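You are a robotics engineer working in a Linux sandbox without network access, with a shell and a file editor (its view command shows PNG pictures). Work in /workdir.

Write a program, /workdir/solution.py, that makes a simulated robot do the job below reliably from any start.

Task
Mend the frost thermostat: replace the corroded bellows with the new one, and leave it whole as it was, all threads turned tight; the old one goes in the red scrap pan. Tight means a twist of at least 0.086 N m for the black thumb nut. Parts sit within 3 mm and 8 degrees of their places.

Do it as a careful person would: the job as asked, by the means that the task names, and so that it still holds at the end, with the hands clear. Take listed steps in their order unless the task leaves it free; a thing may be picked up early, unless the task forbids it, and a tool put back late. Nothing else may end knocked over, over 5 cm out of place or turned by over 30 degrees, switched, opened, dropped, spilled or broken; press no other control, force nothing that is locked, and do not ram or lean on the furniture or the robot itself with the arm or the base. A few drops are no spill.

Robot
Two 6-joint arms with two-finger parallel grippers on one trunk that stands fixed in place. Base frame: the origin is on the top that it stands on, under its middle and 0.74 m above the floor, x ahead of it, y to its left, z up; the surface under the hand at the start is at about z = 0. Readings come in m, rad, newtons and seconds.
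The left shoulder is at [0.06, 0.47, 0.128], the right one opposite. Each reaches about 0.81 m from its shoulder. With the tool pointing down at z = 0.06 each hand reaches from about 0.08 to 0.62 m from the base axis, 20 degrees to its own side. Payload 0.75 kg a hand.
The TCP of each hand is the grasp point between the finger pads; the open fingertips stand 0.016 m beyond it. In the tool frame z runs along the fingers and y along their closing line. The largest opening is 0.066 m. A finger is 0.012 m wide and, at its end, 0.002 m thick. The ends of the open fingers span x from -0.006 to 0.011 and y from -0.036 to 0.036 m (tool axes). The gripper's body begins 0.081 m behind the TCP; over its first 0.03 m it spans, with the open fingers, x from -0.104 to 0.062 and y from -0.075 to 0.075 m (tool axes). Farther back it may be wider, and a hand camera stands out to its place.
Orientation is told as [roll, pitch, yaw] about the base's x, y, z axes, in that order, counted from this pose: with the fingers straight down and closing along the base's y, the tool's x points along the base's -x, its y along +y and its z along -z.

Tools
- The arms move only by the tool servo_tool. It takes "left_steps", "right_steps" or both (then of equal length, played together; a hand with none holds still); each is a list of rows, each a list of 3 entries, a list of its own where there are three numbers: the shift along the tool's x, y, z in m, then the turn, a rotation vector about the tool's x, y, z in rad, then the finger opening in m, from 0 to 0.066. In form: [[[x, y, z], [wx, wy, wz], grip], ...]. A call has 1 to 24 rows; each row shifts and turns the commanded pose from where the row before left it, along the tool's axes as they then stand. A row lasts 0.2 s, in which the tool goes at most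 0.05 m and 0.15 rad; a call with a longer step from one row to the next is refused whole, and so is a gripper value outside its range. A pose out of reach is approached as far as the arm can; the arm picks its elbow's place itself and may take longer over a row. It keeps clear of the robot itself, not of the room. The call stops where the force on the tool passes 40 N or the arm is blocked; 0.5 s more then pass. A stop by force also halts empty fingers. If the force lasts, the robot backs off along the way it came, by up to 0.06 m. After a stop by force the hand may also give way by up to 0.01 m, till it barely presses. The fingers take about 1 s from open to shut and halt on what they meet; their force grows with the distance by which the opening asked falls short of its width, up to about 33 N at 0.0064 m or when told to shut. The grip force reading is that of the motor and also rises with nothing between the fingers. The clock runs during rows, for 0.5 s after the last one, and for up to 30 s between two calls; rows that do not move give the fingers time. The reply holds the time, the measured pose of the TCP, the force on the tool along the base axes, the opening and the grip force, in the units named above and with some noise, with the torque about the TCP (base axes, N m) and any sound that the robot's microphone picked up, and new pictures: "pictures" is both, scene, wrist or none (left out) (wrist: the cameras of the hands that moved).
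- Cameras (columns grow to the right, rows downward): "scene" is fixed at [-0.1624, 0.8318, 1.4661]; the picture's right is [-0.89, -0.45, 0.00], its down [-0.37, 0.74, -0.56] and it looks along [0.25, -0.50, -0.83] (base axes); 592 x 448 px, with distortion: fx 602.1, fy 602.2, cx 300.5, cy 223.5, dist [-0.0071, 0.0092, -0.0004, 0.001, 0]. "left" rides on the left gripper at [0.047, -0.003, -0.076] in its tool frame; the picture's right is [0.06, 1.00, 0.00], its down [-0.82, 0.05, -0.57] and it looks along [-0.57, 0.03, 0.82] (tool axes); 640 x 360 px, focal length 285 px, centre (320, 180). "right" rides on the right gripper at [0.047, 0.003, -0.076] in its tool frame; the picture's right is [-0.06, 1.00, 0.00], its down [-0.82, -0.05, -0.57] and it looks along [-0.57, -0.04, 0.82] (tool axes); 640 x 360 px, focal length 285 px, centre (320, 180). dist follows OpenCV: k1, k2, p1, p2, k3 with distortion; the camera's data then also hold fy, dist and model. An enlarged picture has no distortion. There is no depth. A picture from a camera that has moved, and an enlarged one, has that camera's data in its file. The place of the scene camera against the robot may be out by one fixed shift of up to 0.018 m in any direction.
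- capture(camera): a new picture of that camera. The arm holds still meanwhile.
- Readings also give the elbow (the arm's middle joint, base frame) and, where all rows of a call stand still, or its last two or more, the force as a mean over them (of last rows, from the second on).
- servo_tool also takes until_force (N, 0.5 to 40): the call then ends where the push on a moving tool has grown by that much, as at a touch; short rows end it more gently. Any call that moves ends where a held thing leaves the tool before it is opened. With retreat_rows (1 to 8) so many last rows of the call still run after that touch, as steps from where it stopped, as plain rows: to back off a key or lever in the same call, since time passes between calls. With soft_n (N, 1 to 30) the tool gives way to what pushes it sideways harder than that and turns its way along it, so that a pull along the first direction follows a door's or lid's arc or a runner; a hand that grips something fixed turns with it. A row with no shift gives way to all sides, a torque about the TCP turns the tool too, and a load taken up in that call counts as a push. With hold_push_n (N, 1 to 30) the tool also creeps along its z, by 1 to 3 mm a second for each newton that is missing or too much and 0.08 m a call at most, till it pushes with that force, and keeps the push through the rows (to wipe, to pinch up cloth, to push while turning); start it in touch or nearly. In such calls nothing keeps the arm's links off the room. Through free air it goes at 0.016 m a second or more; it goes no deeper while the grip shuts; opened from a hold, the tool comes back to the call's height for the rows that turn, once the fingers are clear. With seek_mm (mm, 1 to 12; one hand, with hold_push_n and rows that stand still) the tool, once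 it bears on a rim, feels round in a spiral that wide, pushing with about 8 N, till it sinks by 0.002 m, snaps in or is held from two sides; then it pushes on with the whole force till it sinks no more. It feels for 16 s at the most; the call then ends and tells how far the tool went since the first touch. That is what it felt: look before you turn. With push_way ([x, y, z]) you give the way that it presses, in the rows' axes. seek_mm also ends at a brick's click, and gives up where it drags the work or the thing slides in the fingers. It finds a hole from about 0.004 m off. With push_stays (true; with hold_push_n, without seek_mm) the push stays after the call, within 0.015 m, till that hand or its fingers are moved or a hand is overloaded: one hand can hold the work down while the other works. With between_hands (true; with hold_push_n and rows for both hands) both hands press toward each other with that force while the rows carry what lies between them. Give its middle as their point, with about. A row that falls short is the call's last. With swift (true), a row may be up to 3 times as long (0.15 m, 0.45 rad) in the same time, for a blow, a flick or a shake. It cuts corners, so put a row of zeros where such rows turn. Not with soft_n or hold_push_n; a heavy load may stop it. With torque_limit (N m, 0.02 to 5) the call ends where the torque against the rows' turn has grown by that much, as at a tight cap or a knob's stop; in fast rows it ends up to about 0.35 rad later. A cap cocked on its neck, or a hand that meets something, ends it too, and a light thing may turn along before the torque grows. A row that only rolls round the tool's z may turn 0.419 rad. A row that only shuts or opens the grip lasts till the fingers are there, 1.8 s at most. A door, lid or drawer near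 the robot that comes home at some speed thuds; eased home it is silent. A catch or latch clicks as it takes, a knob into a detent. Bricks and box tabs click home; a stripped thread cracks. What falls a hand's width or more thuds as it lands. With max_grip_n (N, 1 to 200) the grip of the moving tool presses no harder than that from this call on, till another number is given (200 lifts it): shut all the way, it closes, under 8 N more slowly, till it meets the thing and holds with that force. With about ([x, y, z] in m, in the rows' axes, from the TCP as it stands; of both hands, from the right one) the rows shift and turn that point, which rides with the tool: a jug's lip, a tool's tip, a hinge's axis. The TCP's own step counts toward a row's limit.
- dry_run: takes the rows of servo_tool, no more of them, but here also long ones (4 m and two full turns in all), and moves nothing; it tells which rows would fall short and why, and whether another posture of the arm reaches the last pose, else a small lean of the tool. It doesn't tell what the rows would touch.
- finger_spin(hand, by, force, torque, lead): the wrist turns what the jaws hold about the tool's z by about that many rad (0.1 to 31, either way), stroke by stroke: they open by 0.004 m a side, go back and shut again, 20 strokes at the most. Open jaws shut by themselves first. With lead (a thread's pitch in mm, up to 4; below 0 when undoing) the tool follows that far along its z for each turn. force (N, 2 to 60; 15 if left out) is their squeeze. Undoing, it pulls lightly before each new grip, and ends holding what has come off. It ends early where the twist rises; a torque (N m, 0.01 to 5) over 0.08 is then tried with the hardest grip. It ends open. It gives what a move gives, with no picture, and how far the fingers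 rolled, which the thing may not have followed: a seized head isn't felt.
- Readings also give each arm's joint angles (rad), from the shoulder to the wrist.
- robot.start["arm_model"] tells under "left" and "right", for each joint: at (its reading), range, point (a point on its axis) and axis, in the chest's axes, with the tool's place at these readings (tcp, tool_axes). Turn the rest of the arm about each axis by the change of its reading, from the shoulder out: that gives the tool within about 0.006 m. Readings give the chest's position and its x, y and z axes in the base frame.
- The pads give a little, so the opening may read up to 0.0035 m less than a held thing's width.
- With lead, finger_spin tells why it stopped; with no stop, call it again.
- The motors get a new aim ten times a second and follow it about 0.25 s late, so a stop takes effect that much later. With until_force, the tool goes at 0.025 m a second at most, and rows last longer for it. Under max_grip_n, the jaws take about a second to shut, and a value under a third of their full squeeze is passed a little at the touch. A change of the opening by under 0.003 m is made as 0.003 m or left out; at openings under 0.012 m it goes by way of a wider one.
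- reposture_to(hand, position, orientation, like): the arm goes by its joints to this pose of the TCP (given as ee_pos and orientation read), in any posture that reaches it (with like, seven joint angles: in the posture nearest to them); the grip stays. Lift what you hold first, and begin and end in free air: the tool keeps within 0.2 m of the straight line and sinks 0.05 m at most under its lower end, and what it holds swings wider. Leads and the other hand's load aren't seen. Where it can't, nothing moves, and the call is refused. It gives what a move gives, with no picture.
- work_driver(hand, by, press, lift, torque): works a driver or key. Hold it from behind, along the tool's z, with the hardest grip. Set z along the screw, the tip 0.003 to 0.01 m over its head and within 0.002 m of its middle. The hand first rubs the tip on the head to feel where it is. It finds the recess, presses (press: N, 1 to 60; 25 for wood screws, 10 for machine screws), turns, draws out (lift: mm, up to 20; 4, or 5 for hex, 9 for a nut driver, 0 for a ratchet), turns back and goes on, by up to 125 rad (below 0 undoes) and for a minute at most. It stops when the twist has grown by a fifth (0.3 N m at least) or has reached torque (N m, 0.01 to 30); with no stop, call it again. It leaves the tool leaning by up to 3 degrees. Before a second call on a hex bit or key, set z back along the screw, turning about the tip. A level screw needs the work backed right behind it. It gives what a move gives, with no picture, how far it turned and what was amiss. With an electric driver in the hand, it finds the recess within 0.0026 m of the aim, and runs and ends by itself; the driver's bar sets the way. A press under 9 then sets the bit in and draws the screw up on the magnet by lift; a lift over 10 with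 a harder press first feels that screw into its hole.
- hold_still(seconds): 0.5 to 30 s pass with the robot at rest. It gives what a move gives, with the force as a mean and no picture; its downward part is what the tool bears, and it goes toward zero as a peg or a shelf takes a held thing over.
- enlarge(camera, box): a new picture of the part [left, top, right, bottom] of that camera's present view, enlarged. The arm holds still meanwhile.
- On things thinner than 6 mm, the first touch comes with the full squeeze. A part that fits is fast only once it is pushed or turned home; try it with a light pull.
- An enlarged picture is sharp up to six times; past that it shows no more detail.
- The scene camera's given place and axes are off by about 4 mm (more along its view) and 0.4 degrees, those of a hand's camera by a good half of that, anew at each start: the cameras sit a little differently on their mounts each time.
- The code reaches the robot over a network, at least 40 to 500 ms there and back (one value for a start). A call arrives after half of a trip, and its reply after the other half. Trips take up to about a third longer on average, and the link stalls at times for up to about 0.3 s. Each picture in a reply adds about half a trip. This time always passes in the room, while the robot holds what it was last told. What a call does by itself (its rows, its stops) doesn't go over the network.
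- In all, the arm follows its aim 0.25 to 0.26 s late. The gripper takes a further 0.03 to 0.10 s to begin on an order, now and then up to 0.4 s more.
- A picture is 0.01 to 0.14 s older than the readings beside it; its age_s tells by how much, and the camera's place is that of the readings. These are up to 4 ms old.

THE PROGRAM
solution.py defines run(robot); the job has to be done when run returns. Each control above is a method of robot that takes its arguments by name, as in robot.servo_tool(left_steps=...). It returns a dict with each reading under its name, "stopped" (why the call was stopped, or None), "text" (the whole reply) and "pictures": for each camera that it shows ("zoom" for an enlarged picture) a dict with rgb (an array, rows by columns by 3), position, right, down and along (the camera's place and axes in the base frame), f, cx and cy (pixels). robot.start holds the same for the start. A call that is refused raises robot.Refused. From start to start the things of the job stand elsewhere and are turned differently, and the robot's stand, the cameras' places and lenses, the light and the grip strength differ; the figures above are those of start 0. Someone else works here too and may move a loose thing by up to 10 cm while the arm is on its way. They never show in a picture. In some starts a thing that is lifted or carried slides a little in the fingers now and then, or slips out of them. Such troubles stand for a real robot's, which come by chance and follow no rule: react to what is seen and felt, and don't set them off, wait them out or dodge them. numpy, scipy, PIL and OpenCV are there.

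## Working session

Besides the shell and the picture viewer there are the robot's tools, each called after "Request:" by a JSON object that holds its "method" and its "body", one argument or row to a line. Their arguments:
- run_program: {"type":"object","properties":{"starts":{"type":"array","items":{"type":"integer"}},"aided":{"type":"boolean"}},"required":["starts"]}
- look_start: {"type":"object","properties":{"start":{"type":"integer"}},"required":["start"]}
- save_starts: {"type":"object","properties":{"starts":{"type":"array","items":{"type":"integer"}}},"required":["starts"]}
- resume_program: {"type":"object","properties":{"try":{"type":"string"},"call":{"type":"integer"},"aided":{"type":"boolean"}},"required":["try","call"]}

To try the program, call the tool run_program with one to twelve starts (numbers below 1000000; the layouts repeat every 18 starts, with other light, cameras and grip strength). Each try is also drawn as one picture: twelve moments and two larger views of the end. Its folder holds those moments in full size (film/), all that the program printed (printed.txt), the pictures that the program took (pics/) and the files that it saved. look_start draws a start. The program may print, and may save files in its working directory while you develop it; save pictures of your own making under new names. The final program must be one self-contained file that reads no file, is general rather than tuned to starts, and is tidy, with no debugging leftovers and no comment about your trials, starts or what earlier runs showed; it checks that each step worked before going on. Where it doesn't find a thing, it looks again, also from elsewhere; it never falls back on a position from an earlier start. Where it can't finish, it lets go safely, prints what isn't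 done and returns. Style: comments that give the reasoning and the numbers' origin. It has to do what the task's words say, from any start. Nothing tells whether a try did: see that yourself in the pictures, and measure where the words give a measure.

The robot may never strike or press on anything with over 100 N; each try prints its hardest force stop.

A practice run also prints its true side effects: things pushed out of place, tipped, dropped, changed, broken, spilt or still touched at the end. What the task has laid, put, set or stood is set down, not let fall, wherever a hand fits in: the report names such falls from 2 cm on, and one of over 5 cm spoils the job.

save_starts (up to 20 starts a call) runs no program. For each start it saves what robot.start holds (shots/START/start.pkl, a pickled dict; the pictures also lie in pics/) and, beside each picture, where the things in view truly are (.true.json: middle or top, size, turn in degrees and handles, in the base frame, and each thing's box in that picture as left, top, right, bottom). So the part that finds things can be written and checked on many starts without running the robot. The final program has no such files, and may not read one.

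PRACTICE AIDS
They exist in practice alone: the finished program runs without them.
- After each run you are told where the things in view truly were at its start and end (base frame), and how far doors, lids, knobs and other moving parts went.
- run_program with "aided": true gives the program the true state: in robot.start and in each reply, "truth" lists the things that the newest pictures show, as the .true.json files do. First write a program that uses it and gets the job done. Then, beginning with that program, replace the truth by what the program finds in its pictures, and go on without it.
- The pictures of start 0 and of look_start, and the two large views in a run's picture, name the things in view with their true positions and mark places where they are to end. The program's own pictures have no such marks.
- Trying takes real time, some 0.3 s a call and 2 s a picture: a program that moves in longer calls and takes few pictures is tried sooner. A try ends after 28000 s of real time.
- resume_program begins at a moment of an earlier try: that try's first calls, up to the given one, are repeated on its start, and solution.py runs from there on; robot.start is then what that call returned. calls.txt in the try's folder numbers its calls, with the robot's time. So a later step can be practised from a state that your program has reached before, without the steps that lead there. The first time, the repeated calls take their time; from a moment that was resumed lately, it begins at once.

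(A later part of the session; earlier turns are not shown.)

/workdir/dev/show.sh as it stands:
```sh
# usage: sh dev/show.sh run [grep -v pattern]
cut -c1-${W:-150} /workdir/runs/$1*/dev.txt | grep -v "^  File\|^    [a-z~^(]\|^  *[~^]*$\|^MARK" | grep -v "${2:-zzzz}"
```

```bash
cd /workdir; cat src/45_dial.py src/50_skills.py
```

```text
# ---------------------------------------------------------------- the knob's setting

class Dial:
    """The figures on the knob's skirt, unrolled to a row for each radius and a column for each degree.

    The knob fits on any way round and turns a little in each grip; the figures tell how far it has turned.
    """

    SKIRT = np.array([[(radius * np.cos(turn), radius * np.sin(turn), 2.2) for turn in np.arange(360) * DEG]
                      for radius in np.linspace(16.5, 21, 10)]) * MM

    def __init__(self):
        self.total, self.weight = np.zeros((2, *self.SKIRT.shape[:2]))
        self.reach = 29      # degrees; under half the figures' spacing, as long as the knob has not been lost

    def unroll(self, picture, knob, things):
        """How much lighter than its surroundings each point of the skirt is, and how many pixels a mm shows there."""
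        C = inv(picture.camera.T)
        seen = apply(C @ knob.T, self.SKIRT)
        at = picture.pixels(seen)
        depth = cast([(thing.solids, C @ thing.T) for thing in things], picture.rays(at.reshape(-1, 2)))[0].reshape(at.shape[:2])
        visible = minimum_filter(picture.shows(at) & (depth > seen[..., 2] - 1 * MM) & (seen[..., 2] > 0), (3, 9), mode=("nearest", "wrap"))
        light = cv2.remap(picture.tone[..., 0], np.float32(at), None, cv2.INTER_LINEAR)
        return white_tophat(light, (1, 29), mode="wrap"), visible * picture.f * MM / np.linalg.norm(seen, axis=-1)

    def learn(self, *view):
        marks, sharpness = self.unroll(*view)
        self.total, self.weight = self.total + marks * sharpness ** 3, self.weight + sharpness ** 3

    def read(self, *view):
        """By what angle the knob is turned from how it was thought to be; 0 if the picture does not tell."""
        marks, sharpness = self.unroll(*view)
        known, turns, fits = self.total / (self.weight + 1e-9), np.arange(-self.reach, self.reach), []
        for turn in turns:
            both = (sharpness > 1) & (np.roll(self.weight, turn, 1) > 0)
            a, b = marks[both], np.roll(known, turn, 1)[both]
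            # Few points can agree by chance, and a small turn is likelier than a large one.
            fits.append(np.corrcoef(a, b)[0, 1] * len(a) / (len(a) + 100) - 0.06 * min(abs(turn) / 40, 1) if len(a) > 300 else 0)
        print("   dial", turns[np.argmax(fits)], "%.2f" % max(fits), "%.2f" % max(f for f, t in zip(fits, turns) if abs(wrap(t - turns[np.argmax(fits)], 360)) > 15), int((sharpness > 1).sum()))  # DEV
        return turns[np.argmax(fits)] * DEG if max(fits) > 0.45 else 0.0


# ---------------------------------------------------------------- looking, taking and putting

LEAN = 40 * DEG          # a hand that leans further than this when it puts something down comes too near the table


class Worker(Planner):
    def __init__(self, robot, things):
        super().__init__(robot, things)
        self.lost, self.tries = [], 0

    def load(self, arm):
        return next((thing for thing in self.all_things if thing.parent is arm), None)

    def stand(self, thing, doubt, height=0.0):
        """Take a thing to stand upright under where it was last known."""
        self.put(thing, None, flat(*thing.T[:2, 3], yaw_of(thing.T), height), STANDING + doubt)

    def miss(self, thing):
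        """Note that a thing has to be searched for. Returns the trouble to raise."""
        self.lost += [thing] * (thing not in self.lost)
        return Trouble("the %s is not where it was" % thing.name)

    def check_hold(self, arm):
        thing = self.load(arm)
        if thing and arm.width < thing.grip.width - 4 * MM:
            self.stand(thing, spread(20, 0, 0, 20))
            raise self.miss(thing)

    def travel(self, arm, angles, opening=None):
        if angles is None:
            raise Trouble("the %s arm cannot reach that far" % arm.name)
        arm.opening = arm.opening if opening is None else opening
        for _ in range(3):
            stopped = arm.stride(*self.route(arm, angles), speed=0.12 if self.load(arm) else 0.2, dwell=2)
            self.check_hold(arm)
            if not stopped:
                if np.abs(arm.q - angles).max() < 3 * DEG:
                    return
                arm.resync()
        raise Trouble("the %s arm is held up on its way" % arm.name)

    def retire(self, arm):
        if arm.opening > 0 and np.abs(arm.q - arm.rest).max() > 4 * DEG:
            self.travel(arm, arm.rest)

    def rise(self, arm, mm, speed=0.03):
        start = arm.T
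        arm.stride(*[arm.angles_for(raised(start, part)) for part in np.linspace(0, mm, 2 + int(abs(mm) / 25))[1:]], speed=speed, dwell=2)
        self.check_hold(arm)

    # ---- looking

    def play_of(self, thing):
        A = adjoint(inv(thing.local) @ PADS)
        return A @ PLAY @ A.T

    def look(self, arm, thing):
        """Look at a thing with all that it is part of, and at what the hand holds."""
        picture, root, load = self.picture(arm.camera), thing.root, self.load(arm)
        for other in self.things:
            if other.parent is None and other.loose:
                self.loosen(other, spread(0.3, 0, 0, 0.3))
        if load:
            self.loosen(load, 0.2 * self.play_of(load))
            self.confirm(picture, load, 40 * self.play_of(load), 0.5)
        if root is not self.landmark:
            self.observe(picture, self.family(self.landmark), 0.65)
        if root is not arm and not self.confirm(picture, root, spread(6, 0, 0, 5)):
            raise self.miss(root)
        return picture

    def confirm(self, picture, thing, slack, need=0.6):
        """Does the picture fit with the thing being where it was thought to be, or within slack of that?"""
        if self.observe(picture, self.family(thing), unseen=0.8)[-1] > 0.6:
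            return True
        self.loosen(thing, slack)
        return self.observe(picture, self.family(thing), need, unseen=0.8)[-1] > need

    def bring_camera(self, point, distance):
        """Move the empty hand that can do so best to where it sees a point. Returns that arm, if there is one."""
        views = [(cost, arm, T) for arm in self.arms if arm.opening > 0 for cost, T in self.viewpoints(arm, point, distance)[:2]]
        for _, arm, T in sorted(views, key=lambda view: view[0]):
            with suppress(Trouble):
                self.retire(arm.other)
                self.travel(arm, arm.reach(T), OPEN)
                return arm
        return None

    def search(self, thing, centre, radii, fallen=False):
        """Look for a thing from where the cameras are and then from other places, in ever wider circles."""
        def cameras(radius):
            yield min((arm.camera for arm in self.arms), key=lambda camera: norm(camera.T[:2, 3] - centre))
            for ring in (0, 0.6 * radius):
                for bearing in np.arange(0, 2 * np.pi, np.pi / 3) if ring else (0,):
                    arm = self.bring_camera(np.r_[centre + ring * np.array([np.cos(bearing), np.sin(bearing)]), 0], 0.26)
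                    if arm:
                        yield arm.camera
                yield self.scene
        return any(self.locate(thing, [self.picture(camera)], centre, radius, fallen, enlarge=True)
                   for radius in radii for camera in cameras(radius))

    def find_again(self, thing):
        """What was moved by someone else lies within 10 cm; what has fallen may have rolled further."""
        return self.search(thing, thing.T[:2, 3], (0.14, 0.3), fallen=True)

    def review(self):
        """See whether each loose thing is still where it was."""
        for thing in self.things:
            arm = thing.parent is None and thing.loose and thing.margin < 5 * MM and self.bring_camera(thing.T[:3, 3], 0.24)
            if arm and not self.confirm(self.picture(arm.camera), thing, spread(6, 0, 0, 5)):
                self.miss(thing)

    # ---- taking

    def hover(self, arm, thing, G, grip):
        """Bring the open hand over the place where it will hold a thing."""
        self.retire(arm.other)
        for _ in range(4):
            self.travel(arm, arm.reach(raised(thing.T @ G, grip.rise)), grip.opening)
            self.look(arm, thing)
            off = gap(arm.T, raised(thing.T @ G, grip.rise))
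            print("   hover", off[:3] / MM, off[3:] / DEG, arm.ease / DEG)  # DEV
            if norm(off[:3]) < 6 * MM and norm(off[3:]) < 3 * DEG:
                return

    def reach_round(self, arm, thing, G, grip):
        self.hover(arm, thing, G, grip)
        arm.settle(raised(thing.T @ G, grip.rise), 1.2, 2)
        arm.stride(*[arm.angles_for(raised(thing.T @ G, mm)) for mm in (grip.rise / 2, 2)], speed=0.04)
        arm.settle(thing.T @ G, 0.8, 3, free=False)

    def shut_on(self, arm, thing, grip):
        arm.hold = grip
        arm.grip(0, max_grip_n=grip.force)
        self.loosen(thing.root, spread(0.7, 0, 0, 1))
        print("   shut", thing.name, "%.4f" % arm.width)  # DEV
        if abs(arm.width - grip.width) > 3 * MM:
            trouble = self.miss(thing.root)
            raise self.miss(thing) if thing.is_round and arm.width < 8 * MM else trouble     # a small part may have fallen off

    def leave(self, arm):
        """Stop pressing, open the hand, and draw it up and off unless the other one is in the way."""
        arm.push([0, 0, -2])
        arm.opening = arm.hold.opening
        if self.gaps(arm, [arm.angles_for(raised(arm.T, arm.hold.rise))], arm.opening)[1] > -8 * MM:
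            self.rise(arm, arm.hold.rise, 0.06)
        else:
            arm.push([0, 0, 0])

    def take(self, arm, thing):
        """From now on the thing rides with the hand; the fingers have centred it and set it square between them."""
        held = inv(arm.T) @ thing.T
        closing = held[1, :3]
        square = closing * [1, 1, 0] / norm(closing[:2]) if thing.is_round else np.round(closing)
        held[:3, :3], held[1, 3] = held[:3, :3] @ rot(np.cross(square, closing)), 0
        self.put(thing, arm, held, RIGID)
        self.loosen(thing, 2 * self.play_of(thing))

    def choose_hold(self, thing, grip, goals=()):
        """The arm and the hand's pose that suit a thing best where it is, and one of the goals too if that can be."""
        ways = self.holds(thing, grip)
        best = (np.inf, *ways[0][1:]) if ways else (np.inf, None, None)
        for cost, arm, G in ways if goals else ():
            if cost < best[0] - 0.3:
                best = min(best, (cost + self.best_goal(arm, thing, G, goals)[0], arm, G), key=lambda way: way[0])
        return best[1:]

    def grasp(self, thing, goals=()):
        for grip in (thing.grip, thing.grip.narrow):
            arm, G = self.choose_hold(thing, grip, goals)
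            if arm:
                self.reach_round(arm, thing, G, grip)
                self.shut_on(arm, thing, grip)
                return arm
        raise Trouble("no hand can get at the %s" % thing.name)

    def pick(self, thing, goals=()):
        arm = self.grasp(thing, goals)
        height = thing.clear if thing.T[2, 3] > 8 * MM else 15
        self.take(arm, thing)
        self.rise(arm, height)

    def fetch(self, thing, goals):
        """Get a thing into a hand that can take it to one of the goals. Returns that arm and that goal."""
        for _ in range(4):
            if thing.parent not in self.arms:
                self.pick(thing, goals)
            arm = thing.parent
            cost, goal = self.best_goal(arm, thing, inv(thing.local), goals)
            if cost < np.inf:
                return arm, goal
            self.park(arm, goal[:2, 3])      # for the other hand, or for another hold
        raise Trouble("no hand can take the %s to its place" % thing.name)

    # ---- putting down

    def set_down(self, arm, goal, floor=0.0):
        """Stand the held thing on the table or in a tray. The hand aims a little too low; the soft joints give."""
        thing = self.load(arm)
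        self.travel(arm, arm.reach(raised(goal @ inv(thing.local), 18)))
        self.look(arm, thing)
        arm.stride(*[arm.angles_for(raised(goal @ inv(thing.local), mm)) for mm in (6, -5)], speed=0.025, free=False)
        self.check_hold(arm)
        print("     lower ->", (inv(goal) @ thing.T)[:3, 3] / MM, rotvec((inv(goal) @ thing.T)[:3, :3]) / DEG, "F", arm.force)  # DEV
        if (thing.T - goal)[2, 3] > 6 * MM and self.tries < 2:
            self.rise(arm, 15)
            raise Trouble("something is in the way of the %s" % thing.name)
        self.stand(thing, spread(2 + tilt_of(goal) / DEG / 4, 1, 0, 2), floor)
        self.leave(arm)
        self.look(arm, thing)

    def turns(self, thing, goal, step=30):
        return [goal @ flat(0, 0, turn * DEG) for turn in range(0, 360, step if thing.is_round else 360)]

    def parking(self, arm, thing, near):
        """A free spot close by where this hand can put the thing down.

        What was picked up lying is put down as upright as the hand allows, and then rights itself or is taken anew.
        """
        G = inv(thing.local)
        pointing = -G[:3, 2]
        axis, tilt = np.cross(pointing, [0, 0, 1]), np.arccos(np.clip(pointing[2], -1, 1))
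        rest = thing.resting(rot(axis / norm(axis) * (tilt - LEAN))) if tilt > LEAN + 9 * DEG else np.eye(4)
        tips = apply(rest @ G, np.vstack([finger(side, thing.grip.opening) for side in (-1, 1)]))
        rest = raised(rest, max(1 - tips[:, 2].min() / MM, 0))
        for room in (30 * MM, 12 * MM):
            best = (np.inf, None)
            for spot in self.free_spots(thing, near, room):
                distance = norm(spot[:2, 3] - near) / 0.04
                if distance > best[0] - 0.3:
                    break
                if norm(arm.kin.to_wrist(raised(spot @ rest @ G, thing.grip.rise))) < STRETCH + 0.15 * thing.is_round * np.sin(min(tilt, LEAN)):
                    cost, goal = self.best_goal(arm, thing, G, [T @ rest for T in self.turns(thing, spot, 90)])
                    best = min(best, (cost + distance, goal), key=lambda way: way[0])
            if best[0] < np.inf:
                return best[1]
        raise Trouble("there is no room to put down the %s" % thing.name)

    def park(self, arm, near):
        self.set_down(arm, self.parking(arm, self.load(arm), near))

    # ---- when something goes wrong

    def attempt(self, step):
        """Do a step. Each one goes on from whatever state it finds, so after trouble it is simply begun again."""
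        for self.tries in range(8):
            try:
                if self.tries:
                    self.recover()
                return step()
            except (Trouble, self.robot.Refused, ValueError) as trouble:
                print("   TROUBLE", trouble if isinstance(trouble, Trouble) else traceback.format_exc())  # DEV
                reason = str(trouble)
        raise Trouble(reason)

    def let_go(self):
        """Find out what the hands still hold, and open those that carry nothing."""
        reply = self.robot.hold_still(seconds=1.5)      # for fingers to shut and for what fell to come to rest
        for arm in self.arms:
            arm.read(reply)
            with suppress(Trouble):
                self.check_hold(arm)
        for arm in sorted(self.arms, key=lambda arm: -arm.T[2, 3]):
            if arm.opening == 0 and not self.load(arm):
                self.leave(arm)
                if arm.other.opening == 0 and not self.load(arm.other):
                    self.retire(arm)

    def recover(self):
        self.let_go()
        if self.tries > 1 and not self.lost:
            self.review()
        while self.lost:
            self.find_again(self.lost[0])
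            self.lost.pop(0)

    def stand_down(self):
        """Put down whatever is held and take the hands out of the way."""
        if any(arm.opening == 0 for arm in self.arms):
            self.let_go()
        for arm in self.arms:
            if self.load(arm):
                self.park(arm, arm.T[:2, 3])
        for arm in sorted(self.arms, key=lambda arm: -arm.T[2, 3]):
            self.retire(arm)
```

```bash
cd /workdir; sed -n 1,260p src/60_job.py
```

```text
# ---------------------------------------------------------------- the job

TURN = 2 * np.pi
FLAT = TURN / 8          # the nut grips like an octagon, whose corners lie along the plate when it is tight
SPINDLE_GRIP = Grip(4.6, 28.3, 25, 200, tilts=(0, 15, 30, 45, -15, -30))


class Job(Worker):
    def __init__(self, robot):
        on_its_side = [(0, 90, 0)]
        bellows = dict(grip=Grip(36.8, 7, 45, 15, middle=13), clear=42, is_round=True, home=shift(AXIS, 0, 11), topples=on_its_side)
        self.plate = Thing("thermostat", PLATE, look_alike=180)
        self.old, self.new = Thing("corroded bellows", OLD_BELLOWS, **bellows), Thing("new bellows", NEW_BELLOWS, **bellows)
        self.bridge = Thing("bridge", BRIDGE, Grip(23.2, 8.5, 35, 200, (90, 270), (0, 12, 24, -12), middle=15.5), clear=24,
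                            look_alike=180, home=shift(AXIS, 0, 33), topples=[(90, 0, 0), (-90, 0, 0), (109, 0, 0), (-109, 0, 0)])
        self.nuts = [Thing("thumb nut", NUT, Grip(14.2, 3, 30, 200, range(0, 360, 45), (0,), pad=0, middle=4.8), clear=16, is_round=True,
                           home=shift(x, 0, 41) @ flat(0, 0, FLAT / 2), topples=on_its_side) for x in STUDS]
        self.cover = Thing("cover", COVER, Grip(55.3, 25, 62, 200, (0, 180), (0, 15, 30, 45, -15, -30), (6, -6, 18, -18, 30, 42)), clear=66,
                           look_alike=180, home=shift(0, 0, 10))
        self.knob = Thing("knob", KNOB, Grip(31, 5, 30, 200, tilts=(0, 12, 24, 36, 46, -12, -24), middle=11), clear=20, is_round=True,
                          home=shift(AXIS, 0, 58), topples=[(0, 111, 0), (0, 180, 0)])
        self.tray, self.pan = Thing("spares tray", SPARES_TRAY, margin=4, look_alike=90), Thing("scrap pan", SCRAP_PAN, margin=4, look_alike=90)
        self.leaflet, card = Thing("leaflet", PROP, margin=15), Thing("card", CARD, margin=15)
        foot, post = Thing("post's foot", POST_FOOT, margin=10), Thing("post", POST, margin=10)
        parts = [self.old, self.bridge, self.cover, self.knob, *self.nuts]
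        super().__init__(robot, [self.plate, *parts, self.new, self.tray, self.pan, self.leaflet, card, foot, post])
        for part in parts:
            self.put(part, self.plate, part.home, FITTED)
        self.put(card, self.leaflet, CARD_PLACE, RIGID)
        self.put(foot, None, np.eye(4), RIGID)
        self.put(post, foot, POST_PLACE, RIGID)
        foot.loose = False
        self.turns_up = {nut: 0.0 for nut in self.nuts}      # from tight
        self.snapped = []                                    # the push fits that have been pressed home again
        self.origin = self.bench = None                      # where the thermostat belongs, and where it is worked on
        self.dial = Dial()

    # ---- finding the things

    def survey(self):
        for arm in self.arms:
            # Back along its own length the arm meets nothing, wherever the things stand.
            arm.stride(np.r_[arm.q[0], arm.rest[1:5], arm.q[5]], arm.rest, speed=0.15)
        wanted, scene, evidence = (self.plate, self.tray, self.pan), self.picture(self.scene), 0
        for station in range(len(self.arms[0].lookouts)):
            for arm in self.arms if station else ():
                arm.stride(arm.lookouts[station])
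            pictures = [scene] + [self.picture(arm.camera) for arm in self.arms]
            for thing in wanted:
                if thing.local is not None or self.locate(thing, pictures[station > 0:], np.array([0.15, 0]), 0.55):
                    for picture in pictures[station > 0:]:
                        self.observe(picture, self.family(thing), 0.72)
            evidence = self.find_leaflet(pictures, evidence)
            if all(thing.local is not None for thing in wanted):
                break
        for thing in wanted:
            if thing.local is None and not self.search(thing, np.array([0.2, 0]), (0.35,)):
                raise Trouble("the %s is not to be found" % thing.name)

    def find_leaflet(self, pictures, evidence):
        def faces_robot(places):
            return np.cos(np.arctan2(places[:, 1], places[:, 0] - 0.1) - places[:, 2] - np.pi / 2) > 0.6

        fit, T = self.candidates(self.leaflet, pictures, np.array([0.15, 0]), 0.7, allowed=faces_robot)[0]
        if fit > max(evidence, 0.4):
            self.put(self.leaflet, None, T, STANDING + spread(15, 0, 0, 3))
            for picture in pictures:
                self.observe(picture, self.family(self.leaflet))
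        return max(fit, evidence)

    def inspect(self):
        """See the things from close by. Views from unlike sides show how each camera and each joint is off."""
        for arm in self.arms:
            self.retire(arm.other)
            seen = []

            def novelty(T):
                return min((norm(gap(S, T)[3:]) + 3 * norm((S - T)[:3, 2]) for S in seen), default=0)

            for _ in range(3):
                views = self.viewpoints(arm, apply(self.plate.T, [0, 0, 0.05]), 0.19)
                if views:
                    seen.append(min(views, key=lambda view: view[0] - novelty(view[1]))[1])
                    self.travel(arm, arm.reach(seen[-1]), OPEN)
                    self.look(arm, self.plate)
        self.origin = self.bench = self.plate.T
        arm = self.bring_camera(self.tray.T[:3, 3], 0.24)
        if arm:
            self.look(arm, self.tray)
        if not self.search(self.new, self.tray.T[:2, 3], (0.08, 0.2)):
            raise Trouble("the %s is not to be found" % self.new.name)

    def look(self, arm, thing):
        """Any look that has the knob in it also serves to learn its setting, or later to read it."""
        picture, knob = super().look(arm, thing), self.knob
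        if knob.parent is thing.root is self.plate and not self.snapped:
            self.dial.learn(picture, knob, self.things)
        elif knob.parent is arm or knob.parent is None and thing is knob:
            knob.local = knob.local @ flat(0, 0, self.dial.read(picture, knob, self.things))
        return picture

    def is_home(self, part):
        """A nut cannot lie that near its stud without being on it, if only on the tip."""
        off = inv(self.plate.T @ part.home) @ part.T
        aside, up, tilt = (6, 11, 20) if part in self.nuts else (2.5, 3.5, 5)
        return (norm(off[:2, 3]) < aside * MM and -3 * MM < off[2, 3] < up * MM and tilt_of(off) < tilt * DEG
                and (part.is_round or abs(yaw_of(off)) < 5 * DEG))

    def fit_on(self, part):
        """From now on the part rides with the plate, turned as it is."""
        turn = yaw_of(inv(self.plate.T @ part.home) @ part.T) * part.is_round
        height = np.clip(self.turns_up.get(part, 0), 0, THREAD) * PITCH
        self.put(part, self.plate, part.home @ flat(0, 0, turn, height), FITTED)

    def find_again(self, thing):
        before, was_on = thing.T, thing.parent is self.plate
        found = super().find_again(thing)
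        self.dial.reach = 180 if thing is self.knob else self.dial.reach
        if found and thing is self.plate and self.origin is not None:
            # The hands can only have swung it about a stud. If neither has stayed, someone has given it a new place.
            if min(norm(((thing.T - before) @ nut.home)[:2, 3]) for nut in self.nuts) > 25 * MM:
                self.origin, self.bench = (thing.T @ inv(before) @ T for T in (self.origin, self.bench))
        elif found and thing.home is not None and self.is_home(thing):
            if thing in self.nuts and not was_on:
                self.turns_up[thing] = THREAD
            self.fit_on(thing)
        return found

    # ---- moving the whole thermostat

    def supposing(self, T, cost):
        """What cost() would be with the thermostat standing at T."""
        before, self.plate.local = self.plate.local, T
        try:
            return cost() if self.room_at(self.plate, T) > 5 * MM else np.inf
        finally:
            self.plate.local = before

    def slide(self, goal):
        """Slide the thermostat to a goal by its cover. Tells if a hand could do that."""
        grip = self.cover.grip
        ways = [(cost + self.supposing(goal, lambda: self.strain(arm, self.cover.T @ G, grip.opening, grip.rise)), arm, G)
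                for cost, arm, G in self.holds(self.cover, grip)]
        cost, arm, G = min(ways, key=lambda way: way[0], default=(np.inf, None, None))
        if cost == np.inf:
            return False
        self.reach_round(arm, self.cover, G, grip)
        self.shut_on(arm, self.cover, grip)
        start, step = arm.T, gap(arm.T, goal @ inv(self.plate.T) @ arm.T)
        held = inv(start) @ self.plate.T
        arm.stride(*[arm.angles_for(raised(moved(start, part * step), mm)) for part, mm in ((0.3, 1), (0.7, 1), (1, -1))], speed=0.03, free=False)
        self.plate.local = arm.T @ held
        self.stand(self.plate, spread(3, 0, 0, 2))
        self.leave(arm)
        self.look(arm, self.plate)
        return True

    def put_back(self):
        """Turning the nuts drags the thermostat along a little; more than a little is undone."""
        for _ in range(3):
            off = inv(self.origin) @ self.plate.T
            if norm(off[:2, 3]) < 20 * MM and abs(yaw_of(off)) < 12 * DEG:
                return
            step = gap(self.plate.T, self.origin)
            if not any(self.slide(moved(self.plate.T, part * step)) for part in (1, 0.6, 0.3)):
                raise Trouble("the %s cannot be moved back" % self.plate.name)

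    # ---- pulling off the push fits

    def hold_cover_and(self, thing, grip, pull):
        """One hand on the cover and the other on a part above it. Returns the arms in that order."""
        def plan():
            return self.two_holds(self.cover, thing, grip, pull, 5 * MM * min(self.tries, 3))

        cost, first, H, G = plan()
        if cost > 12:
            # It stands too cramped for two hands. Close by there may be more room.
            places = [flat(*(self.origin[:2, 3] + rot([0, 0, turn * FLAT])[:2, 0] * 35 * MM), yaw_of(self.origin)) for turn in range(8)]
            better, place = min(((self.supposing(T, lambda: plan()[0]), T) for T in places), key=lambda way: way[0])
            if better < cost - 3 and self.slide(place):
                self.bench = place
                cost, first, H, G = plan()
        if cost == np.inf:
            raise Trouble("two hands cannot get at the %s" % self.plate.name)
        for arm, part, hold, its_grip in ((first, self.cover, H, self.cover.grip), (first.other, thing, G, grip)):
            self.reach_round(arm, part, hold, its_grip)
            self.shut_on(arm, part, its_grip)
        return first, first.other

    def pull_off(self, arm, thing):
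        """The thermostat stands loose, so the other hand presses down a little harder than this one pulls."""
        holder = arm.other
        self.take(arm, thing)
        angles, holder_angles, start, arm.heard, holder.heard = arm.q, holder.q, (arm.T - holder.T)[2, 3], "", ""
        for force in range(6, 31, 4):        # friction adds some 7 N to the reading, and at 40 N the robot stops
            stopped = holder.push([0, 0, -min(force + 4, 25)], holder_angles) or arm.push([0, 0, force], angles)
            print("   pull", force, arm.force, holder.force, ((arm.T - holder.T)[2, 3] - start) / MM, arm.width, holder.width)  # DEV
            free = "pop" in arm.heard + holder.heard or (arm.T - holder.T)[2, 3] - start > 2.5 * MM
            if free or stopped:
                break
        arm.push([0, 0, 0])
        holder.push([0, 0, 0])
        if not free:
            self.fit_on(thing)
            raise Trouble("the %s does not come off" % thing.name)

    def take_off_knob(self):
        if self.knob.parent is self.plate:
            holder, arm = self.hold_cover_and(self.knob, self.knob.grip, -18)
            self.pull_off(arm, self.knob)
            self.rise(arm, self.knob.clear)
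            self.lay_aside(self.knob)
            self.retire(arm)
            self.leave(holder)
        self.lay_aside(self.knob)

    def take_off_cover(self):
        if self.cover.parent is self.plate:
            arm, holder = self.hold_cover_and(self.bridge, SPINDLE_GRIP, 18)
            self.pull_off(arm, self.cover)
            self.leave(holder)
            self.retire(holder)
            self.rise(arm, self.cover.clear - self.above(self.cover))
        self.lay_aside(self.cover)

    def lay_aside(self, thing):
        """Bring a part to the bare table, from its place or from wherever it has fallen."""
        if thing.parent not in self.arms and self.room_at(thing, flat(*thing.T[:2, 3], yaw_of(thing.T))) < 3 * MM:
            self.pick(thing)
        if thing.parent in self.arms:
            self.park(thing.parent, thing.T[:2, 3])

    # ---- threads

    def strokes(self, nut):
        """The arm that can best turn a nut, and between which angles of its last joint."""
        ways = []
        for arm in self.arms:
            cost, G = min(((self.strain(arm, nut.T @ G, nut.grip.opening, nut.grip.rise), G) for _, G in nut.grip.poses), key=lambda way: way[0])
            low, high = self.roll_range(arm, nut.T @ G, nut.grip.opening)
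            ways.append((cost + 6 / max(high - low - FLAT / 2, 1e-9), arm, low, high))
        cost, arm, low, high = min(ways, key=lambda way: way[0])
        if cost > 20:
            raise Trouble("there is no room to turn the %s" % nut.name)
        return arm, low, high

    def grip_nut(self, arm, nut, start, end):
        """Shut the fingers on two flats of a nut, for a stroke of the last joint from about start towards end."""
        holds = [(arm.kin.roll_sign * q[5], G) for _, G in nut.grip.poses for q in [arm.reach(nut.T @ G)] if q is not None]
        holds = sorted((hold for hold in holds if -0.02 < (hold[0] - start) / (end - start) < 1), key=lambda hold: abs(hold[0] - start))
        if not holds:
            raise Trouble("no hand can get at the %s" % nut.name)
        roll, G = holds[0]
        if arm.opening > 0:
            self.hover(arm, nut, holds[:5][-1][1], nut.grip)     # a look from the other side shows where the hand's own axis is
            self.reach_round(arm, nut, G, nut.grip)
        else:
            # The press has slid the fingertips down to the bridge. They must not sink beside it when they open.
```

```bash
cd /workdir; sed -n 261,500p src/60_job.py; cat dev/hook.py dev/drop.py dev/r1.py dev/r2.py dev/mk.sh
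```

```text
            arm.push([0, 0, 2])
            arm.opening = 25 * MM
            arm.nudge(nut.T @ flat(0, 0, yaw_of(inv(nut.T) @ arm.T) + np.pi) @ nut.grip.poses[0][1])
            arm.roll(roll - arm.roll_angle, 0.4)
            self.look(arm, nut)
            arm.settle(nut.T @ G, 0.5, 4)
        self.shut_on(arm, nut, nut.grip)

    def twist(self, arm, nut, angle, press, **options):
        """One stroke, clockwise if positive. Tells if it was stopped by the torque.

        The press keeps the thermostat from turning along. Under it the hand strays, so it aims back to where the work began.
        """
        before, strayed = (arm.roll_angle, yaw_of(self.plate.T)), ((self.plate.T - self.bench) @ nut.home)[:3, 3] * [1, 1, 0]
        back = -strayed * min(0.6, 2.5 * MM / (norm(strayed) + 1e-9)) * (0.3 < self.turns_up[nut] < THREAD - 1)
        arm.push([0, 0, -press], arm.angles_for(pose(None, back) @ arm.T))
        stopped = arm.roll(angle, **options)
        self.turns_up[nut] -= (arm.roll_angle - before[0]) / TURN
        self.fit_on(nut)
        self.loosen(self.plate, spread(1.5, 0, 0, 6 if stopped else 2))
        self.look(arm, nut)
        self.turns_up[nut] -= wrap(yaw_of(self.plate.T) - before[1]) / TURN
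        nut.local = nut.local @ flat(0, 0, yaw_of(inv(nut.T) @ arm.T) + np.pi)
        print("   stroke %.2f" % self.turns_up[nut], arm.force, arm.torque, (inv(nut.T) @ arm.T)[:3, 3] / MM, "%.4f" % arm.width, "strayed", strayed[:2] / MM, wrap(yaw_of(self.plate.T) - before[1]) / DEG)  # DEV
        return bool(stopped)

    def comes_away(self, arm, part):
        """Lift a part a little and see whether the thermostat stays behind. If not, lower it again."""
        arm.push([0, 0, 0])
        start, place, standing = arm.T, part.local, self.plate.T
        self.take(arm, part)
        for height in (12, 26):
            arm.settle(raised(start, height), 1.5, 3, free=False)
            self.check_hold(arm)
            # The picture is fitted from both guesses: that the thermostat hangs from the hand, and that it stands.
            picture, fits = self.picture(arm.camera), []
            for T, doubt in ((arm.T @ inv(start) @ standing, spread(2, 1, 2, 2)), (standing, STANDING + spread(1.5, 0, 0, 1.5))):
                self.put(self.plate, None, T, doubt)
                fits.append(self.observe(picture, self.family(self.plate), need=2)[-1])
            print("   lift %.2f %.2f" % tuple(fits), (arm.T - start)[2, 3] / MM)  # DEV
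            if abs(fits[1] - fits[0]) > 0.2 and max(fits) > 0.7:
                break
        if fits[1] > max(fits[0] - 0.1, 0.55):
            return True
        self.put(part, self.plate, place, FITTED)
        self.loosen(self.plate, spread(2, 0, 0, 3))
        arm.settle(start, 1, 3, free=False)
        return False

    def unscrew(self, nut):
        if nut.parent is self.plate:
            self.turn_off(nut, *self.strokes(nut))
        self.lay_aside(nut)

    def turn_off(self, nut, arm, low, high):
        stuck = int(not 0.1 < self.turns_up[nut] < THREAD - 0.3)
        for _ in range(40):
            if stuck and self.turns_up[nut] > THREAD - 0.3:
                # A nut that has been let go on the stud's tip catches again, and has to be turned on before it turns off.
                self.grip_nut(arm, nut, low, high)
                self.turns_up[nut], stuck = THREAD, 0
                self.twist(arm, nut, min(high - arm.roll_angle, np.pi), 6, torque_limit=0.12)
            self.grip_nut(arm, nut, high, low)
            before, stroke = self.turns_up[nut], arm.roll_angle - low
            to_go = (THREAD - before) * TURN
            if stuck:
                stroke = min(stroke, FLAT)
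                stopped = self.twist(arm, nut, -stroke, min(10 + 5 * stuck, 25))
            else:
                # So the thread is made to end in the middle of a stroke.
                stroke = to_go - stroke / 2 if 0.7 * stroke < to_go < 1.3 * stroke else min(stroke, max(to_go, 0) + np.pi)
                stopped = self.twist(arm, nut, -stroke, 6, torque_limit=0.15)
            stuck = stuck + 1 if stopped or (self.turns_up[nut] - before) * TURN < 0.5 * stroke - 5 * DEG else 0
            if self.turns_up[nut] > THREAD - 0.3 * bool(stuck) and self.comes_away(arm, nut):
                return
            if stuck > 4:
                break
        raise Trouble("the %s does not come off" % nut.name)

    def screw_on(self, nut):
        if nut.parent is not self.plate:
            self.insert(nut, 8)
            self.turns_up[nut] = THREAD
            self.fit_on(nut)
        arm, low, high = self.strokes(nut)
        sticks = stops = 0
        for _ in range(50):
            if arm.opening > 0 or arm.roll_angle > high - (FLAT if stops == 0 else FLAT / 3):
                self.grip_nut(arm, nut, low, high)
            if self.turns_up[nut] > 0.45:
                sticks += self.twist(arm, nut, min(high - arm.roll_angle, (self.turns_up[nut] - 0.35) * TURN), 6, torque_limit=0.12)
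            else:
                # A stop comes a quarter second late, hence the slow rows. Two stops running at well over 0.086 N m: it is tight.
                stopped = self.twist(arm, nut, min(high - arm.roll_angle, 39 * DEG), 12, step=1.8 * DEG, torque_limit=0.14)
                stops = stops + 1 if stopped else 0
            if stops == 2:
                self.leave(arm)
                self.look(arm, nut)
                return
            if sticks == 3:                      # it is cocked on the thread: off with it, and anew
                self.turn_off(nut, arm, low, high)
                break
            if self.turns_up[nut] < -0.6:        # it should be down by now, if it has taken the thread at all
                if self.comes_away(arm, nut):
                    break
                self.turns_up[nut] = 0.45
        raise Trouble("the %s does not get tight" % nut.name)

    # ---- the bellows

    def scrap_old(self):
        while not (self.old.parent is None and (np.abs(inv(self.pan.T) @ self.old.T)[:3, 3] < [0.05, 0.05, 0.024]).all()):
            arm, goal = self.fetch(self.old, self.turns(self.old, self.pan.T @ shift(z=TRAY_FLOOR)))
            in_pan = inv(self.pan.T) @ goal
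            self.travel(arm, arm.reach(raised(goal @ inv(self.old.local), 45)))
            self.look(arm, self.pan)
            self.set_down(arm, flat(*(self.pan.T @ in_pan)[:2, 3], yaw_of(goal), TRAY_FLOOR * MM), TRAY_FLOOR * MM)

    # ---- putting it together

    def align(self, arm, thing, home):
        """Bring a part over its place on the plate, going by pictures that show both."""
        def target():
            return raised(self.plate.T @ home @ inv(thing.local), thing.clear)

        def edges_in_view(T):
            shapes = [(part.solids, inv(T @ arm.camera.local) @ part.T) for part in self.family(self.plate)]
            return sum(len(picture.edges(shapes + [(thing.solids, inv(arm.camera.local) @ thing.local)], i)[0]) for i in range(len(shapes)))

        # The part hides much of the plate, so look first from the side that shows most for the least way.
        self.retire(arm.other)
        picture, frame, views = self.look(arm, thing), flat(0, 0, yaw_of(target())), []
        for aside in [(0, 0), (-15, 0), (-30, 0), (40, 0), (0, 35), (0, -35), (0, 65), (0, -65)]:
            T = pose(None, (frame @ shift(*aside))[:3, 3]) @ target()
            if arm.reach(T) is not None and self.gaps(arm, [arm.reach(T)], arm.width, True).min() > 0:
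                views.append((edges_in_view(T) / (1 + norm(aside) / 60), T))
        self.travel(arm, arm.reach(max(views, key=lambda view: view[0], default=(0, target()))[1]))
        self.look(arm, self.plate)
        if norm(gap(arm.T, target())[:2]) > 8 * MM:
            self.travel(arm, arm.reach(target()))
        arm.settle(target(), 1.0, 3)
        self.look(arm, self.plate)

    def above(self, thing):
        """How many mm a part is above its place."""
        return (inv(self.plate.T) @ thing.T - thing.home)[2, 3] / MM

    def insert(self, thing, entry):
        """Start a part on its studs, seat or spindle, which it meets `entry` mm above its place. Returns the arm."""
        goal = self.plate.T @ thing.home
        arm, goal = self.fetch(thing, [goal] if thing is self.knob else self.turns(thing, goal))     # the knob keeps its setting
        home = inv(self.plate.T) @ goal
        self.align(arm, thing, home)
        for miss in range(9):
            # The holes leave about 1.3 mm of play. After a miss, try a little further out each time, all round.
            aside = flat(0, 0, 2.4 * miss) @ shift(0.2 * miss) @ flat(0, 0, -2.4 * miss)
            arm.come_down(raised(self.plate.T @ home @ aside @ inv(thing.local), entry + 3), 0.6)
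            arm.go_on(self.above(thing) - entry + 6)
            self.check_hold(arm)
            self.look(arm, self.plate)
            print("   insert", (inv(self.plate.T @ home) @ thing.T)[:3, 3] / MM, rotvec((inv(self.plate.T @ home) @ thing.T)[:3, :3]) / DEG, "F", arm.force)  # DEV
            if self.above(thing) < entry - 2:
                return arm
            self.rise(arm, 5)
        self.rise(arm, thing.clear - self.above(thing))
        self.park(arm, self.plate.T[:2, 3])
        raise Trouble("the %s does not go on" % thing.name)

    def seat(self, part, entry):
        """Set a part in its place, let go, and see that it has stayed there."""
        if part.parent is self.plate:
            return
        arm = self.insert(part, entry)
        arm.go_on(self.above(part) + 4)
        print("   seated", self.above(part), arm.force)  # DEV
        self.fit_on(part)
        self.leave(arm)
        self.loosen(part, spread(2, 2, 2, 2))
        share = self.observe(self.look(arm, part), [part], need=2, unseen=0.8)[0]
        print("   placed %.2f" % share, (inv(part.home) @ part.local)[:3, 3] / MM, rotvec((inv(part.home) @ part.local)[:3, :3]) / DEG)  # DEV
        if share < 0.45 or not self.is_home(part):
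            self.put(part, None, part.T, STANDING)
            raise self.miss(part)
        self.fit_on(part)

    def press_on(self, thing, entry):
        if thing.parent is self.plate and thing in self.snapped:
            return
        for arm in self.arms:
            arm.heard = ""
        if thing.parent is self.plate:
            arm = self.grasp(thing)
        else:
            arm = self.insert(thing, entry)
            arm.go_on(self.above(thing) + 2)
        angles = arm.q
        # The robot stops at a reading of 40 N, which friction lets it reach at about 32. More takes a brief, brisk push.
        for force in (6, 11, 16, 21, 26, 31, 45):
            if "snap" in arm.heard:
                break
            arm.push([0, 0, -force], angles, 0.02 if force < 40 else 0.1)
            print("   press", force, self.above(thing), arm.force, arm.heard)  # DEV
        self.fit_on(thing)
        # With no snap heard it is taken and pressed once more, and then tried with a light pull.
        if "snap" not in arm.heard and (self.tries == 0 or self.comes_away(arm, thing)):
            raise Trouble("the %s does not snap home" % thing.name)
        self.snapped.append(thing)
        self.leave(arm)
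        self.look(arm, thing)

    def steps(self):
        return [("find the things", self.survey), ("see them from close by", self.inspect),
                ("take off the knob", self.take_off_knob), ("take off the cover", self.take_off_cover),
                ("undo one nut", lambda: self.unscrew(self.nuts[0])), ("undo the other nut", lambda: self.unscrew(self.nuts[1])),
                ("take off the bridge", lambda: self.lay_aside(self.bridge)), ("put the old bellows in the pan", self.scrap_old),
                ("seat the new bellows", lambda: self.seat(self.new, 7)), ("put the bridge back", lambda: self.seat(self.bridge, 15)),
                ("screw on one nut", lambda: self.screw_on(self.nuts[0])), ("screw on the other nut", lambda: self.screw_on(self.nuts[1])),
                ("put the cover back", lambda: self.press_on(self.cover, 11)), ("put the knob back", lambda: self.press_on(self.knob, 8.7)),
                ("leave the thermostat where it stood", self.put_back)]


def run(robot):
    job = Job(robot)
    steps = job.steps()
    try:
        while steps:
            job.attempt(steps[0][1])
            steps.pop(0)
        print("The thermostat is mended.")
    except Trouble as trouble:
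        print("Stopped because %s. Not done: %s." % (trouble, "; ".join(what for what, _ in steps)))
    try:
        job.attempt(job.stand_down)
    except Trouble as trouble:
        print("The hands are not clear, because %s." % trouble)


# ================================================================ DEV HOOKS
import pickle, time, sys, traceback
np.set_printoptions(precision=2, suppress=True, linewidth=200)
import builtins
DEVLOG = [None]


def print(*a, **k):
    a = [F(x, 2 if np.abs(x).max() < 1 else 1) if isinstance(x, (np.ndarray, float, np.floating)) else x for x in a]
    builtins.print(*a, file=DEVLOG[0] or sys.stdout, flush=True)


def F(v, n=1):
    return ",".join("%.*f" % (n, x) for x in np.ravel(v))


TRUE_NAMES = {"thermostat": "thermostat wall plate", "cover": "vented cover", "knob": "temperature knob", "bridge": "switch bridge"}


class Spy:
    def __init__(self, robot):
        self.robot, self.start, self.Refused, self.n, self.truth, self.t = robot, robot.start, robot.Refused, 0, [], 0

    def __getattr__(self, name):
        def call(**kw):
            r = getattr(self.robot, name)(**kw)
            self.n += 1; self.reply = r
            self.t = r.get("t", self.t)
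            if r.get("truth"): self.truth = r["truth"]
            if r.get("pictures"): self.last = r
            if r.get("stopped") or "heard" in r["text"] or name in ("reposture_to", "finger_spin") or "seek_mm" in kw:
                print("   [%d]" % self.n, name, r.get("stopped"), "|", " | ".join(l for l in r["text"].split("\n") if not l.startswith(("left", "right", "chest", "t:")))[:400])
            return r
        return call


def state_of(job):
    for arm in job.arms: arm.hold_of = next((i for i, t in enumerate(job.all_things) if t.grip is arm.hold), -1) if arm.hold else None
    ix = lambda n: None if n is None else job.nodes.index(n)
    return dict(P=job.P.copy(), nodes=[{k: getattr(n, k) for k in ("aim", "ease", "ease_doubt", "offset", "opening", "told_opening", "seen_at", "q", "width", "hold_of")} if n in job.arms
                                       else (ix(n.parent), n.local) for n in job.nodes], turns=[job.turns_up[n] for n in job.nuts],
                more=dict(origin=job.origin, bench=job.bench, dial=dict(job.dial.__dict__), snapped=[ix(n) for n in job.snapped], lost=[ix(n) for n in job.lost]))


def restore(job, d):
    job.P = d["P"].copy(); job.turns_up = dict(zip(job.nuts, d.get("turns", (0, 0))))
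    for n, s in zip(job.nodes, d["nodes"]):
        if n in job.arms:
            n.__dict__.update(s); i = s.get("hold_of"); n.told_opening = s.get("told_opening", n.opening)
            n.hold = None if i is None else SPINDLE_GRIP if i < 0 else job.all_things[i].grip
        else: n.parent, n.local = None if s[0] is None else job.nodes[s[0]], s[1]
    m = d.get("more")
    if m:
        job.origin, job.bench = m["origin"], m["bench"]; job.dial.__dict__.update(m["dial"])
        job.snapped, job.lost = [job.nodes[i] for i in m["snapped"]], [job.nodes[i] for i in m["lost"]]
    else: job.origin = job.bench = job.plate.local


def mark(job, name):
    print("MARK", name, "call", job.robot.n, "t", job.robot.t)
    pickle.dump(dict(state_of(job), call=job.robot.n), open("state_%s.pkl" % name, "wb"))


def true_of(job, thing):
    name = TRUE_NAMES.get(thing.name, thing.name)
    c = [t for t in job.robot.truth if "centre" in t and (t["name"].endswith(name) or name == "thumb nut" and "nut" in t["name"])]
    return min(c, key=lambda t: norm(np.array(t["centre"][:2]) - thing.T[:2, 3])) if c else None


def tl(job):
    print("   truth", [(t["name"].split()[-1], [round(c * 1000) for c in t["centre"]], t["yaw"], t.get("tilt")) for t in job.robot.truth if t["name"] not in ("leaflet", "scrap pan", "red scrap pan", "spares tray")])


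_picture, _observe, _COUNT = World.picture, World.observe, [0]


def picture_(self, camera, zoom_on=None):
    p = _picture(self, camera, zoom_on)
    _COUNT[0] += 1
    p.number = _COUNT[0]
    p.canvas = cv2.resize(p.rgb, None, fx=1.5, fy=1.5, interpolation=cv2.INTER_CUBIC)[..., ::-1].copy()
    cv2.drawContours(p.canvas, cv2.findContours(cv2.resize(p.hidden, None, fx=1.5, fy=1.5), cv2.RETR_LIST, cv2.CHAIN_APPROX_SIMPLE)[0], -1, (255, 128, 0), 1)
    p.path = "v_%03d_%s.jpg" % (p.number, camera.name)
    cv2.imwrite(p.path, p.canvas)
    data = dict(list(self.robot.last["pictures"].values())[0]); data["rgb"] = cv2.imencode(".png", data["rgb"])[1]
    with open("log.pkl", "ab") as f:
        pickle.dump(dict(number=p.number, call=self.robot.n, camera=camera.name, data=data, state=state_of(self), truth=self.robot.truth, zoom=zoom_on is not None), f)
    return p


def observe_(self, picture, group, need=0.6, unseen=0.3):
    before = inv(picture.camera.T) @ group[0].T
    picture.last = None
    shares = _observe(self, picture, group, need, unseen)
    if need < 1 and picture.last is not None:
        thing, ok = group[0], shares[-1] >= need
        t = true_of(self, thing)
        d = inv(before) @ inv(picture.camera.T) @ thing.T
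        e = "" if t is None else "e %s %.0f" % (F((thing.T[:3, 3] - np.r_[t["centre"][:2], t["foot_top_z"][0]]) * 1000, 0), wrap(yaw_of(thing.T) - t["yaw"] * DEG) / DEG)
        arm = picture.camera.parent
        if ok or need < 0.61:
            print("  p%d c%d %s %s%s %.2f n=%d d=%s %.1f %s" % (picture.number, self.robot.n, picture.camera.name[0], thing.name.split()[-1][:6], "" if ok else " FAIL", shares[-1], len(picture.last[1]),
                  F(d[:3, 3] * 1000), norm(rotvec(d[:3, :3])) / DEG, e))
            at = np.vstack([f[1] for f in picture.last[0]])
            for a, w in zip(at, picture.last[2]):
                cv2.circle(picture.canvas, tuple(int(v) for v in ((a + .5) * 1.5 - .5) * 16), 12, (0, 0, 255) if not ok else (255, 0, 255) if w > .45 else (0, 200, 255), -1, cv2.LINE_AA, 4)
            cv2.imwrite(picture.path, picture.canvas)
    return shares


World.picture, World.observe = picture_, observe_


def begin(robot, resume=None):
    spy = Spy(robot)
    if resume is None:
        return Job(spy)
    run_dir, name = resume
    d = pickle.load(open("/workdir/runs/%s/state_%s.pkl" % (run_dir, name), "rb"))
    spy.start = pickle.load(open("/workdir/runs/%s/start.pkl" % run_dir, "rb"))
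    job = Job(spy)
    restore(job, d)
    spy.n = d["call"]
    r = spy.hold_still(seconds=0.5)
    for arm in job.arms: arm.read(r)
    return job


def run(robot):
    DEVLOG[0] = open("dev.txt", "w")
    job = begin(robot, RESUME)
    pickle.dump(job.robot.start, open("start.pkl", "wb"))
    t0 = time.time()
    steps = job.steps()
    try:
        for i, (what, step) in enumerate(steps):
            if FIRST <= i < LAST:
                mark(job, str(i)); print("STEP", i, what, "real %.0f" % (time.time() - t0))
                job.attempt(step)
        mark(job, str(min(LAST, len(steps))))
        if LAST >= len(steps): job.attempt(job.stand_down)
        extra(job)
    except Exception:
        print(traceback.format_exc()); builtins.print("EXC", traceback.format_exc().strip().split("\n")[-1])
    print("END calls", job.robot.n, "pictures", _COUNT[0], "real %.0f" % (time.time() - t0))


RESUME, FIRST, LAST = None, 0, 99


def extra(job):
    pass


# ---- emulated slip-outs
import os, random
DROP_STARTS = globals().get("DROP_STARTS", ())
_start = int(os.getcwd().split("start")[-1]) if "start" in os.getcwd() else -1
_dropped, _job, _rng = set(), [None], random.Random(_start)
_send, _travel, _attempt = Arm.send, Worker.travel, Worker.attempt


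def attempt_(self, step):
    _job[0] = self; self.step_no = getattr(self, "step_no", FIRST - 1) + 1
    return _attempt(self, step)


def travel_(self, arm, angles, opening=None):
    arm.may_drop = self.load(arm) is not None and _start in DROP_STARTS and self.step_no not in _dropped and self.step_no in DROP_STARTS[_start]
    try: return _travel(self, arm, angles, opening)
    finally: arm.may_drop = False


def send_(self, aims, free=True, **options):
    if getattr(self, "may_drop", False) and len(aims) > 4:
        job = _job[0]; _dropped.add(job.step_no); self.may_drop = False
        _send(self, aims[:_rng.randint(1, len(aims) - 2)], free, **options)
        print("   DROP", job.load(self).name, "at", job.load(self).T[:3, 3] / MM, "on plate", (inv(job.plate.T) @ job.load(self).T)[:3, 3] / MM)
        z = [[0, 0, 0], [0, 0, 0]]
        self.robot.servo_tool(**{self.name + "_steps": [z + [min(self.width + 0.008, 0.066)], z + [min(self.width + 0.008, 0.066)], z + [0.0]]})
        job.robot.capture(camera="scene"); tl(job)
        raise Trouble("something has slipped from the %s hand" % self.name)
    return _send(self, aims, free, **options)


Arm.send, Worker.travel, Worker.attempt = send_, travel_, attempt_


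def extra(job):
    job.robot.capture(camera="scene"); tl(job); print("cpu", time.process_time())
def extra(job):
    job.robot.capture(camera="scene"); tl(job)
DROP_STARTS = {119: (3, 4, 6, 7), 122: (10, 12, 13)}
# usage: sh dev/mk.sh [extra file]   (dev build with hooks)
cd /workdir; cat src/*.py dev/hook.py $1 > solution.py; python3 -m py_compile solution.py
```

```bash
cd /workdir; grep -l "left the tool" runs/*/dev.txt runs/*/printed.txt 2>/dev/null; grep -n -B12 -A12 "left the tool" runs/059_start110/dev.txt | cut -c1-220 | head -60; cat dev/brief.sh; ls runs/059_start110 | head -20
```

```text
runs/045_start13/dev.txt
runs/050_start13/dev.txt
runs/054_start104/dev.txt
runs/059_start110/dev.txt
176-  p71 c356 r pan FAIL 0.53 n=215 d=0.0,-0.0,0.0 0.0 e -5,-4,0 2
177-  p71 c356 r pan 0.84 n=214 d=-0.5,1.9,0.1 1.5 e -3,-4,0 0
178-  p72 c358 r bellow 0.96 n=85 d=0.0,-0.0,-0.3 0.1 e -1,-5,-0 -3
179-     lower -> -1.7,-0.5,-1.0 0.02,0.42,0.04 F 0.1,0.2,13.6
180-  p73 c362 r bellow 0.98 n=80 d=0.5,2.2,-1.3 0.1 e 1,-4,-1 -3
181-MARK 8 call 362 t 735.5
182-STEP 8 seat the new bellows real 1512
183-  p74 c365 l thermo 0.68 n=16 d=0.1,0.9,0.2 0.0 e 2,-3,0 -1
184-  p74 c365 l bellow 0.98 n=95 d=0.1,1.9,0.5 0.0 e 2,-0,1 121
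185-   hover 0.4,4.2,-3.0 1.2,0.5,0.0 -0.0,-1.2,-0.0,0.6,0.4,-0.9
186-   shut new bellows 0.0367
187-  p75 c371 l bellow 0.96 n=107 d=-0.2,0.6,-0.2 0.6 e 1,-0,0 121
188:   [372] servo_tool stopped in row 5 (left hand): the held thing left the tool; the commanded pose is now the measured one | stopped in row 5 (left hand): the held thing left the tool; the commanded pose is now the m
189-   TROUBLE something has slipped from the left hand
190-  p76 c376 l bellow 0.88 n=65 d=0.8,0.0,-1.1 0.0 e 1,-1,-1 -25
191-  p77 c377 l bellow 0.96 n=230 d=0.2,0.0,-2.4 0.3 e 1,-0,-3 -25
192-   TROUBLE no hand can get at the new bellows
193-  p78 c380 l thermo 0.99 n=192 d=-1.8,-1.1,0.4 0.2 e 1,-3,0 -1
194-  p79 c383 r bellow 0.67 n=48 d=-0.5,-1.3,0.0 0.2 e 1,-4,-1 -3
195-  p80 c385 r bridge 0.96 n=223 d=2.0,1.3,0.7 0.2 e 0,-1,-0 0
196-  p81 c388 l cover 0.88 n=197 d=-2.0,-0.4,0.7 0.1 e 2,-3,0 -1
197-  p82 c390 l knob 0.98 n=111 d=0.1,0.3,1.1 0.1 e -0,-2,0 -0
198-  p83 c392 l nut 0.93 n=19 d=-0.7,0.5,-0.4 0.1 e 1,-4,-0 -23
199-  p84 c394 l nut 0.93 n=20 d=0.8,0.3,-0.1 0.1 e 1,-2,-1 -23
200-  p85 c396 l bellow 0.96 n=60 d=0.3,-0.5,0.2 0.1 e 1,-1,-3 -25
# usage: sh dev/brief.sh run [more grep -v]
W=${W:-150} sh /workdir/dev/show.sh $1 "^  p[0-9]*.* 0\.[789][0-9] \|^  p[0-9]*.* 1\.00 \|hover\|come_down\|shut\|stroke [1-5]\|dial\|lower\|^$\|${2:-zzzz}"
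calls.txt
dev.txt
film
film.png
log.pkl
pics
printed.txt
solution.py
start.pkl
state_0.pkl
state_1.pkl
state_2.pkl
state_3.pkl
state_4.pkl
state_5.pkl
state_6.pkl
state_7.pkl
state_8.pkl
v_001_scene.jpg
v_002_left.jpg
```

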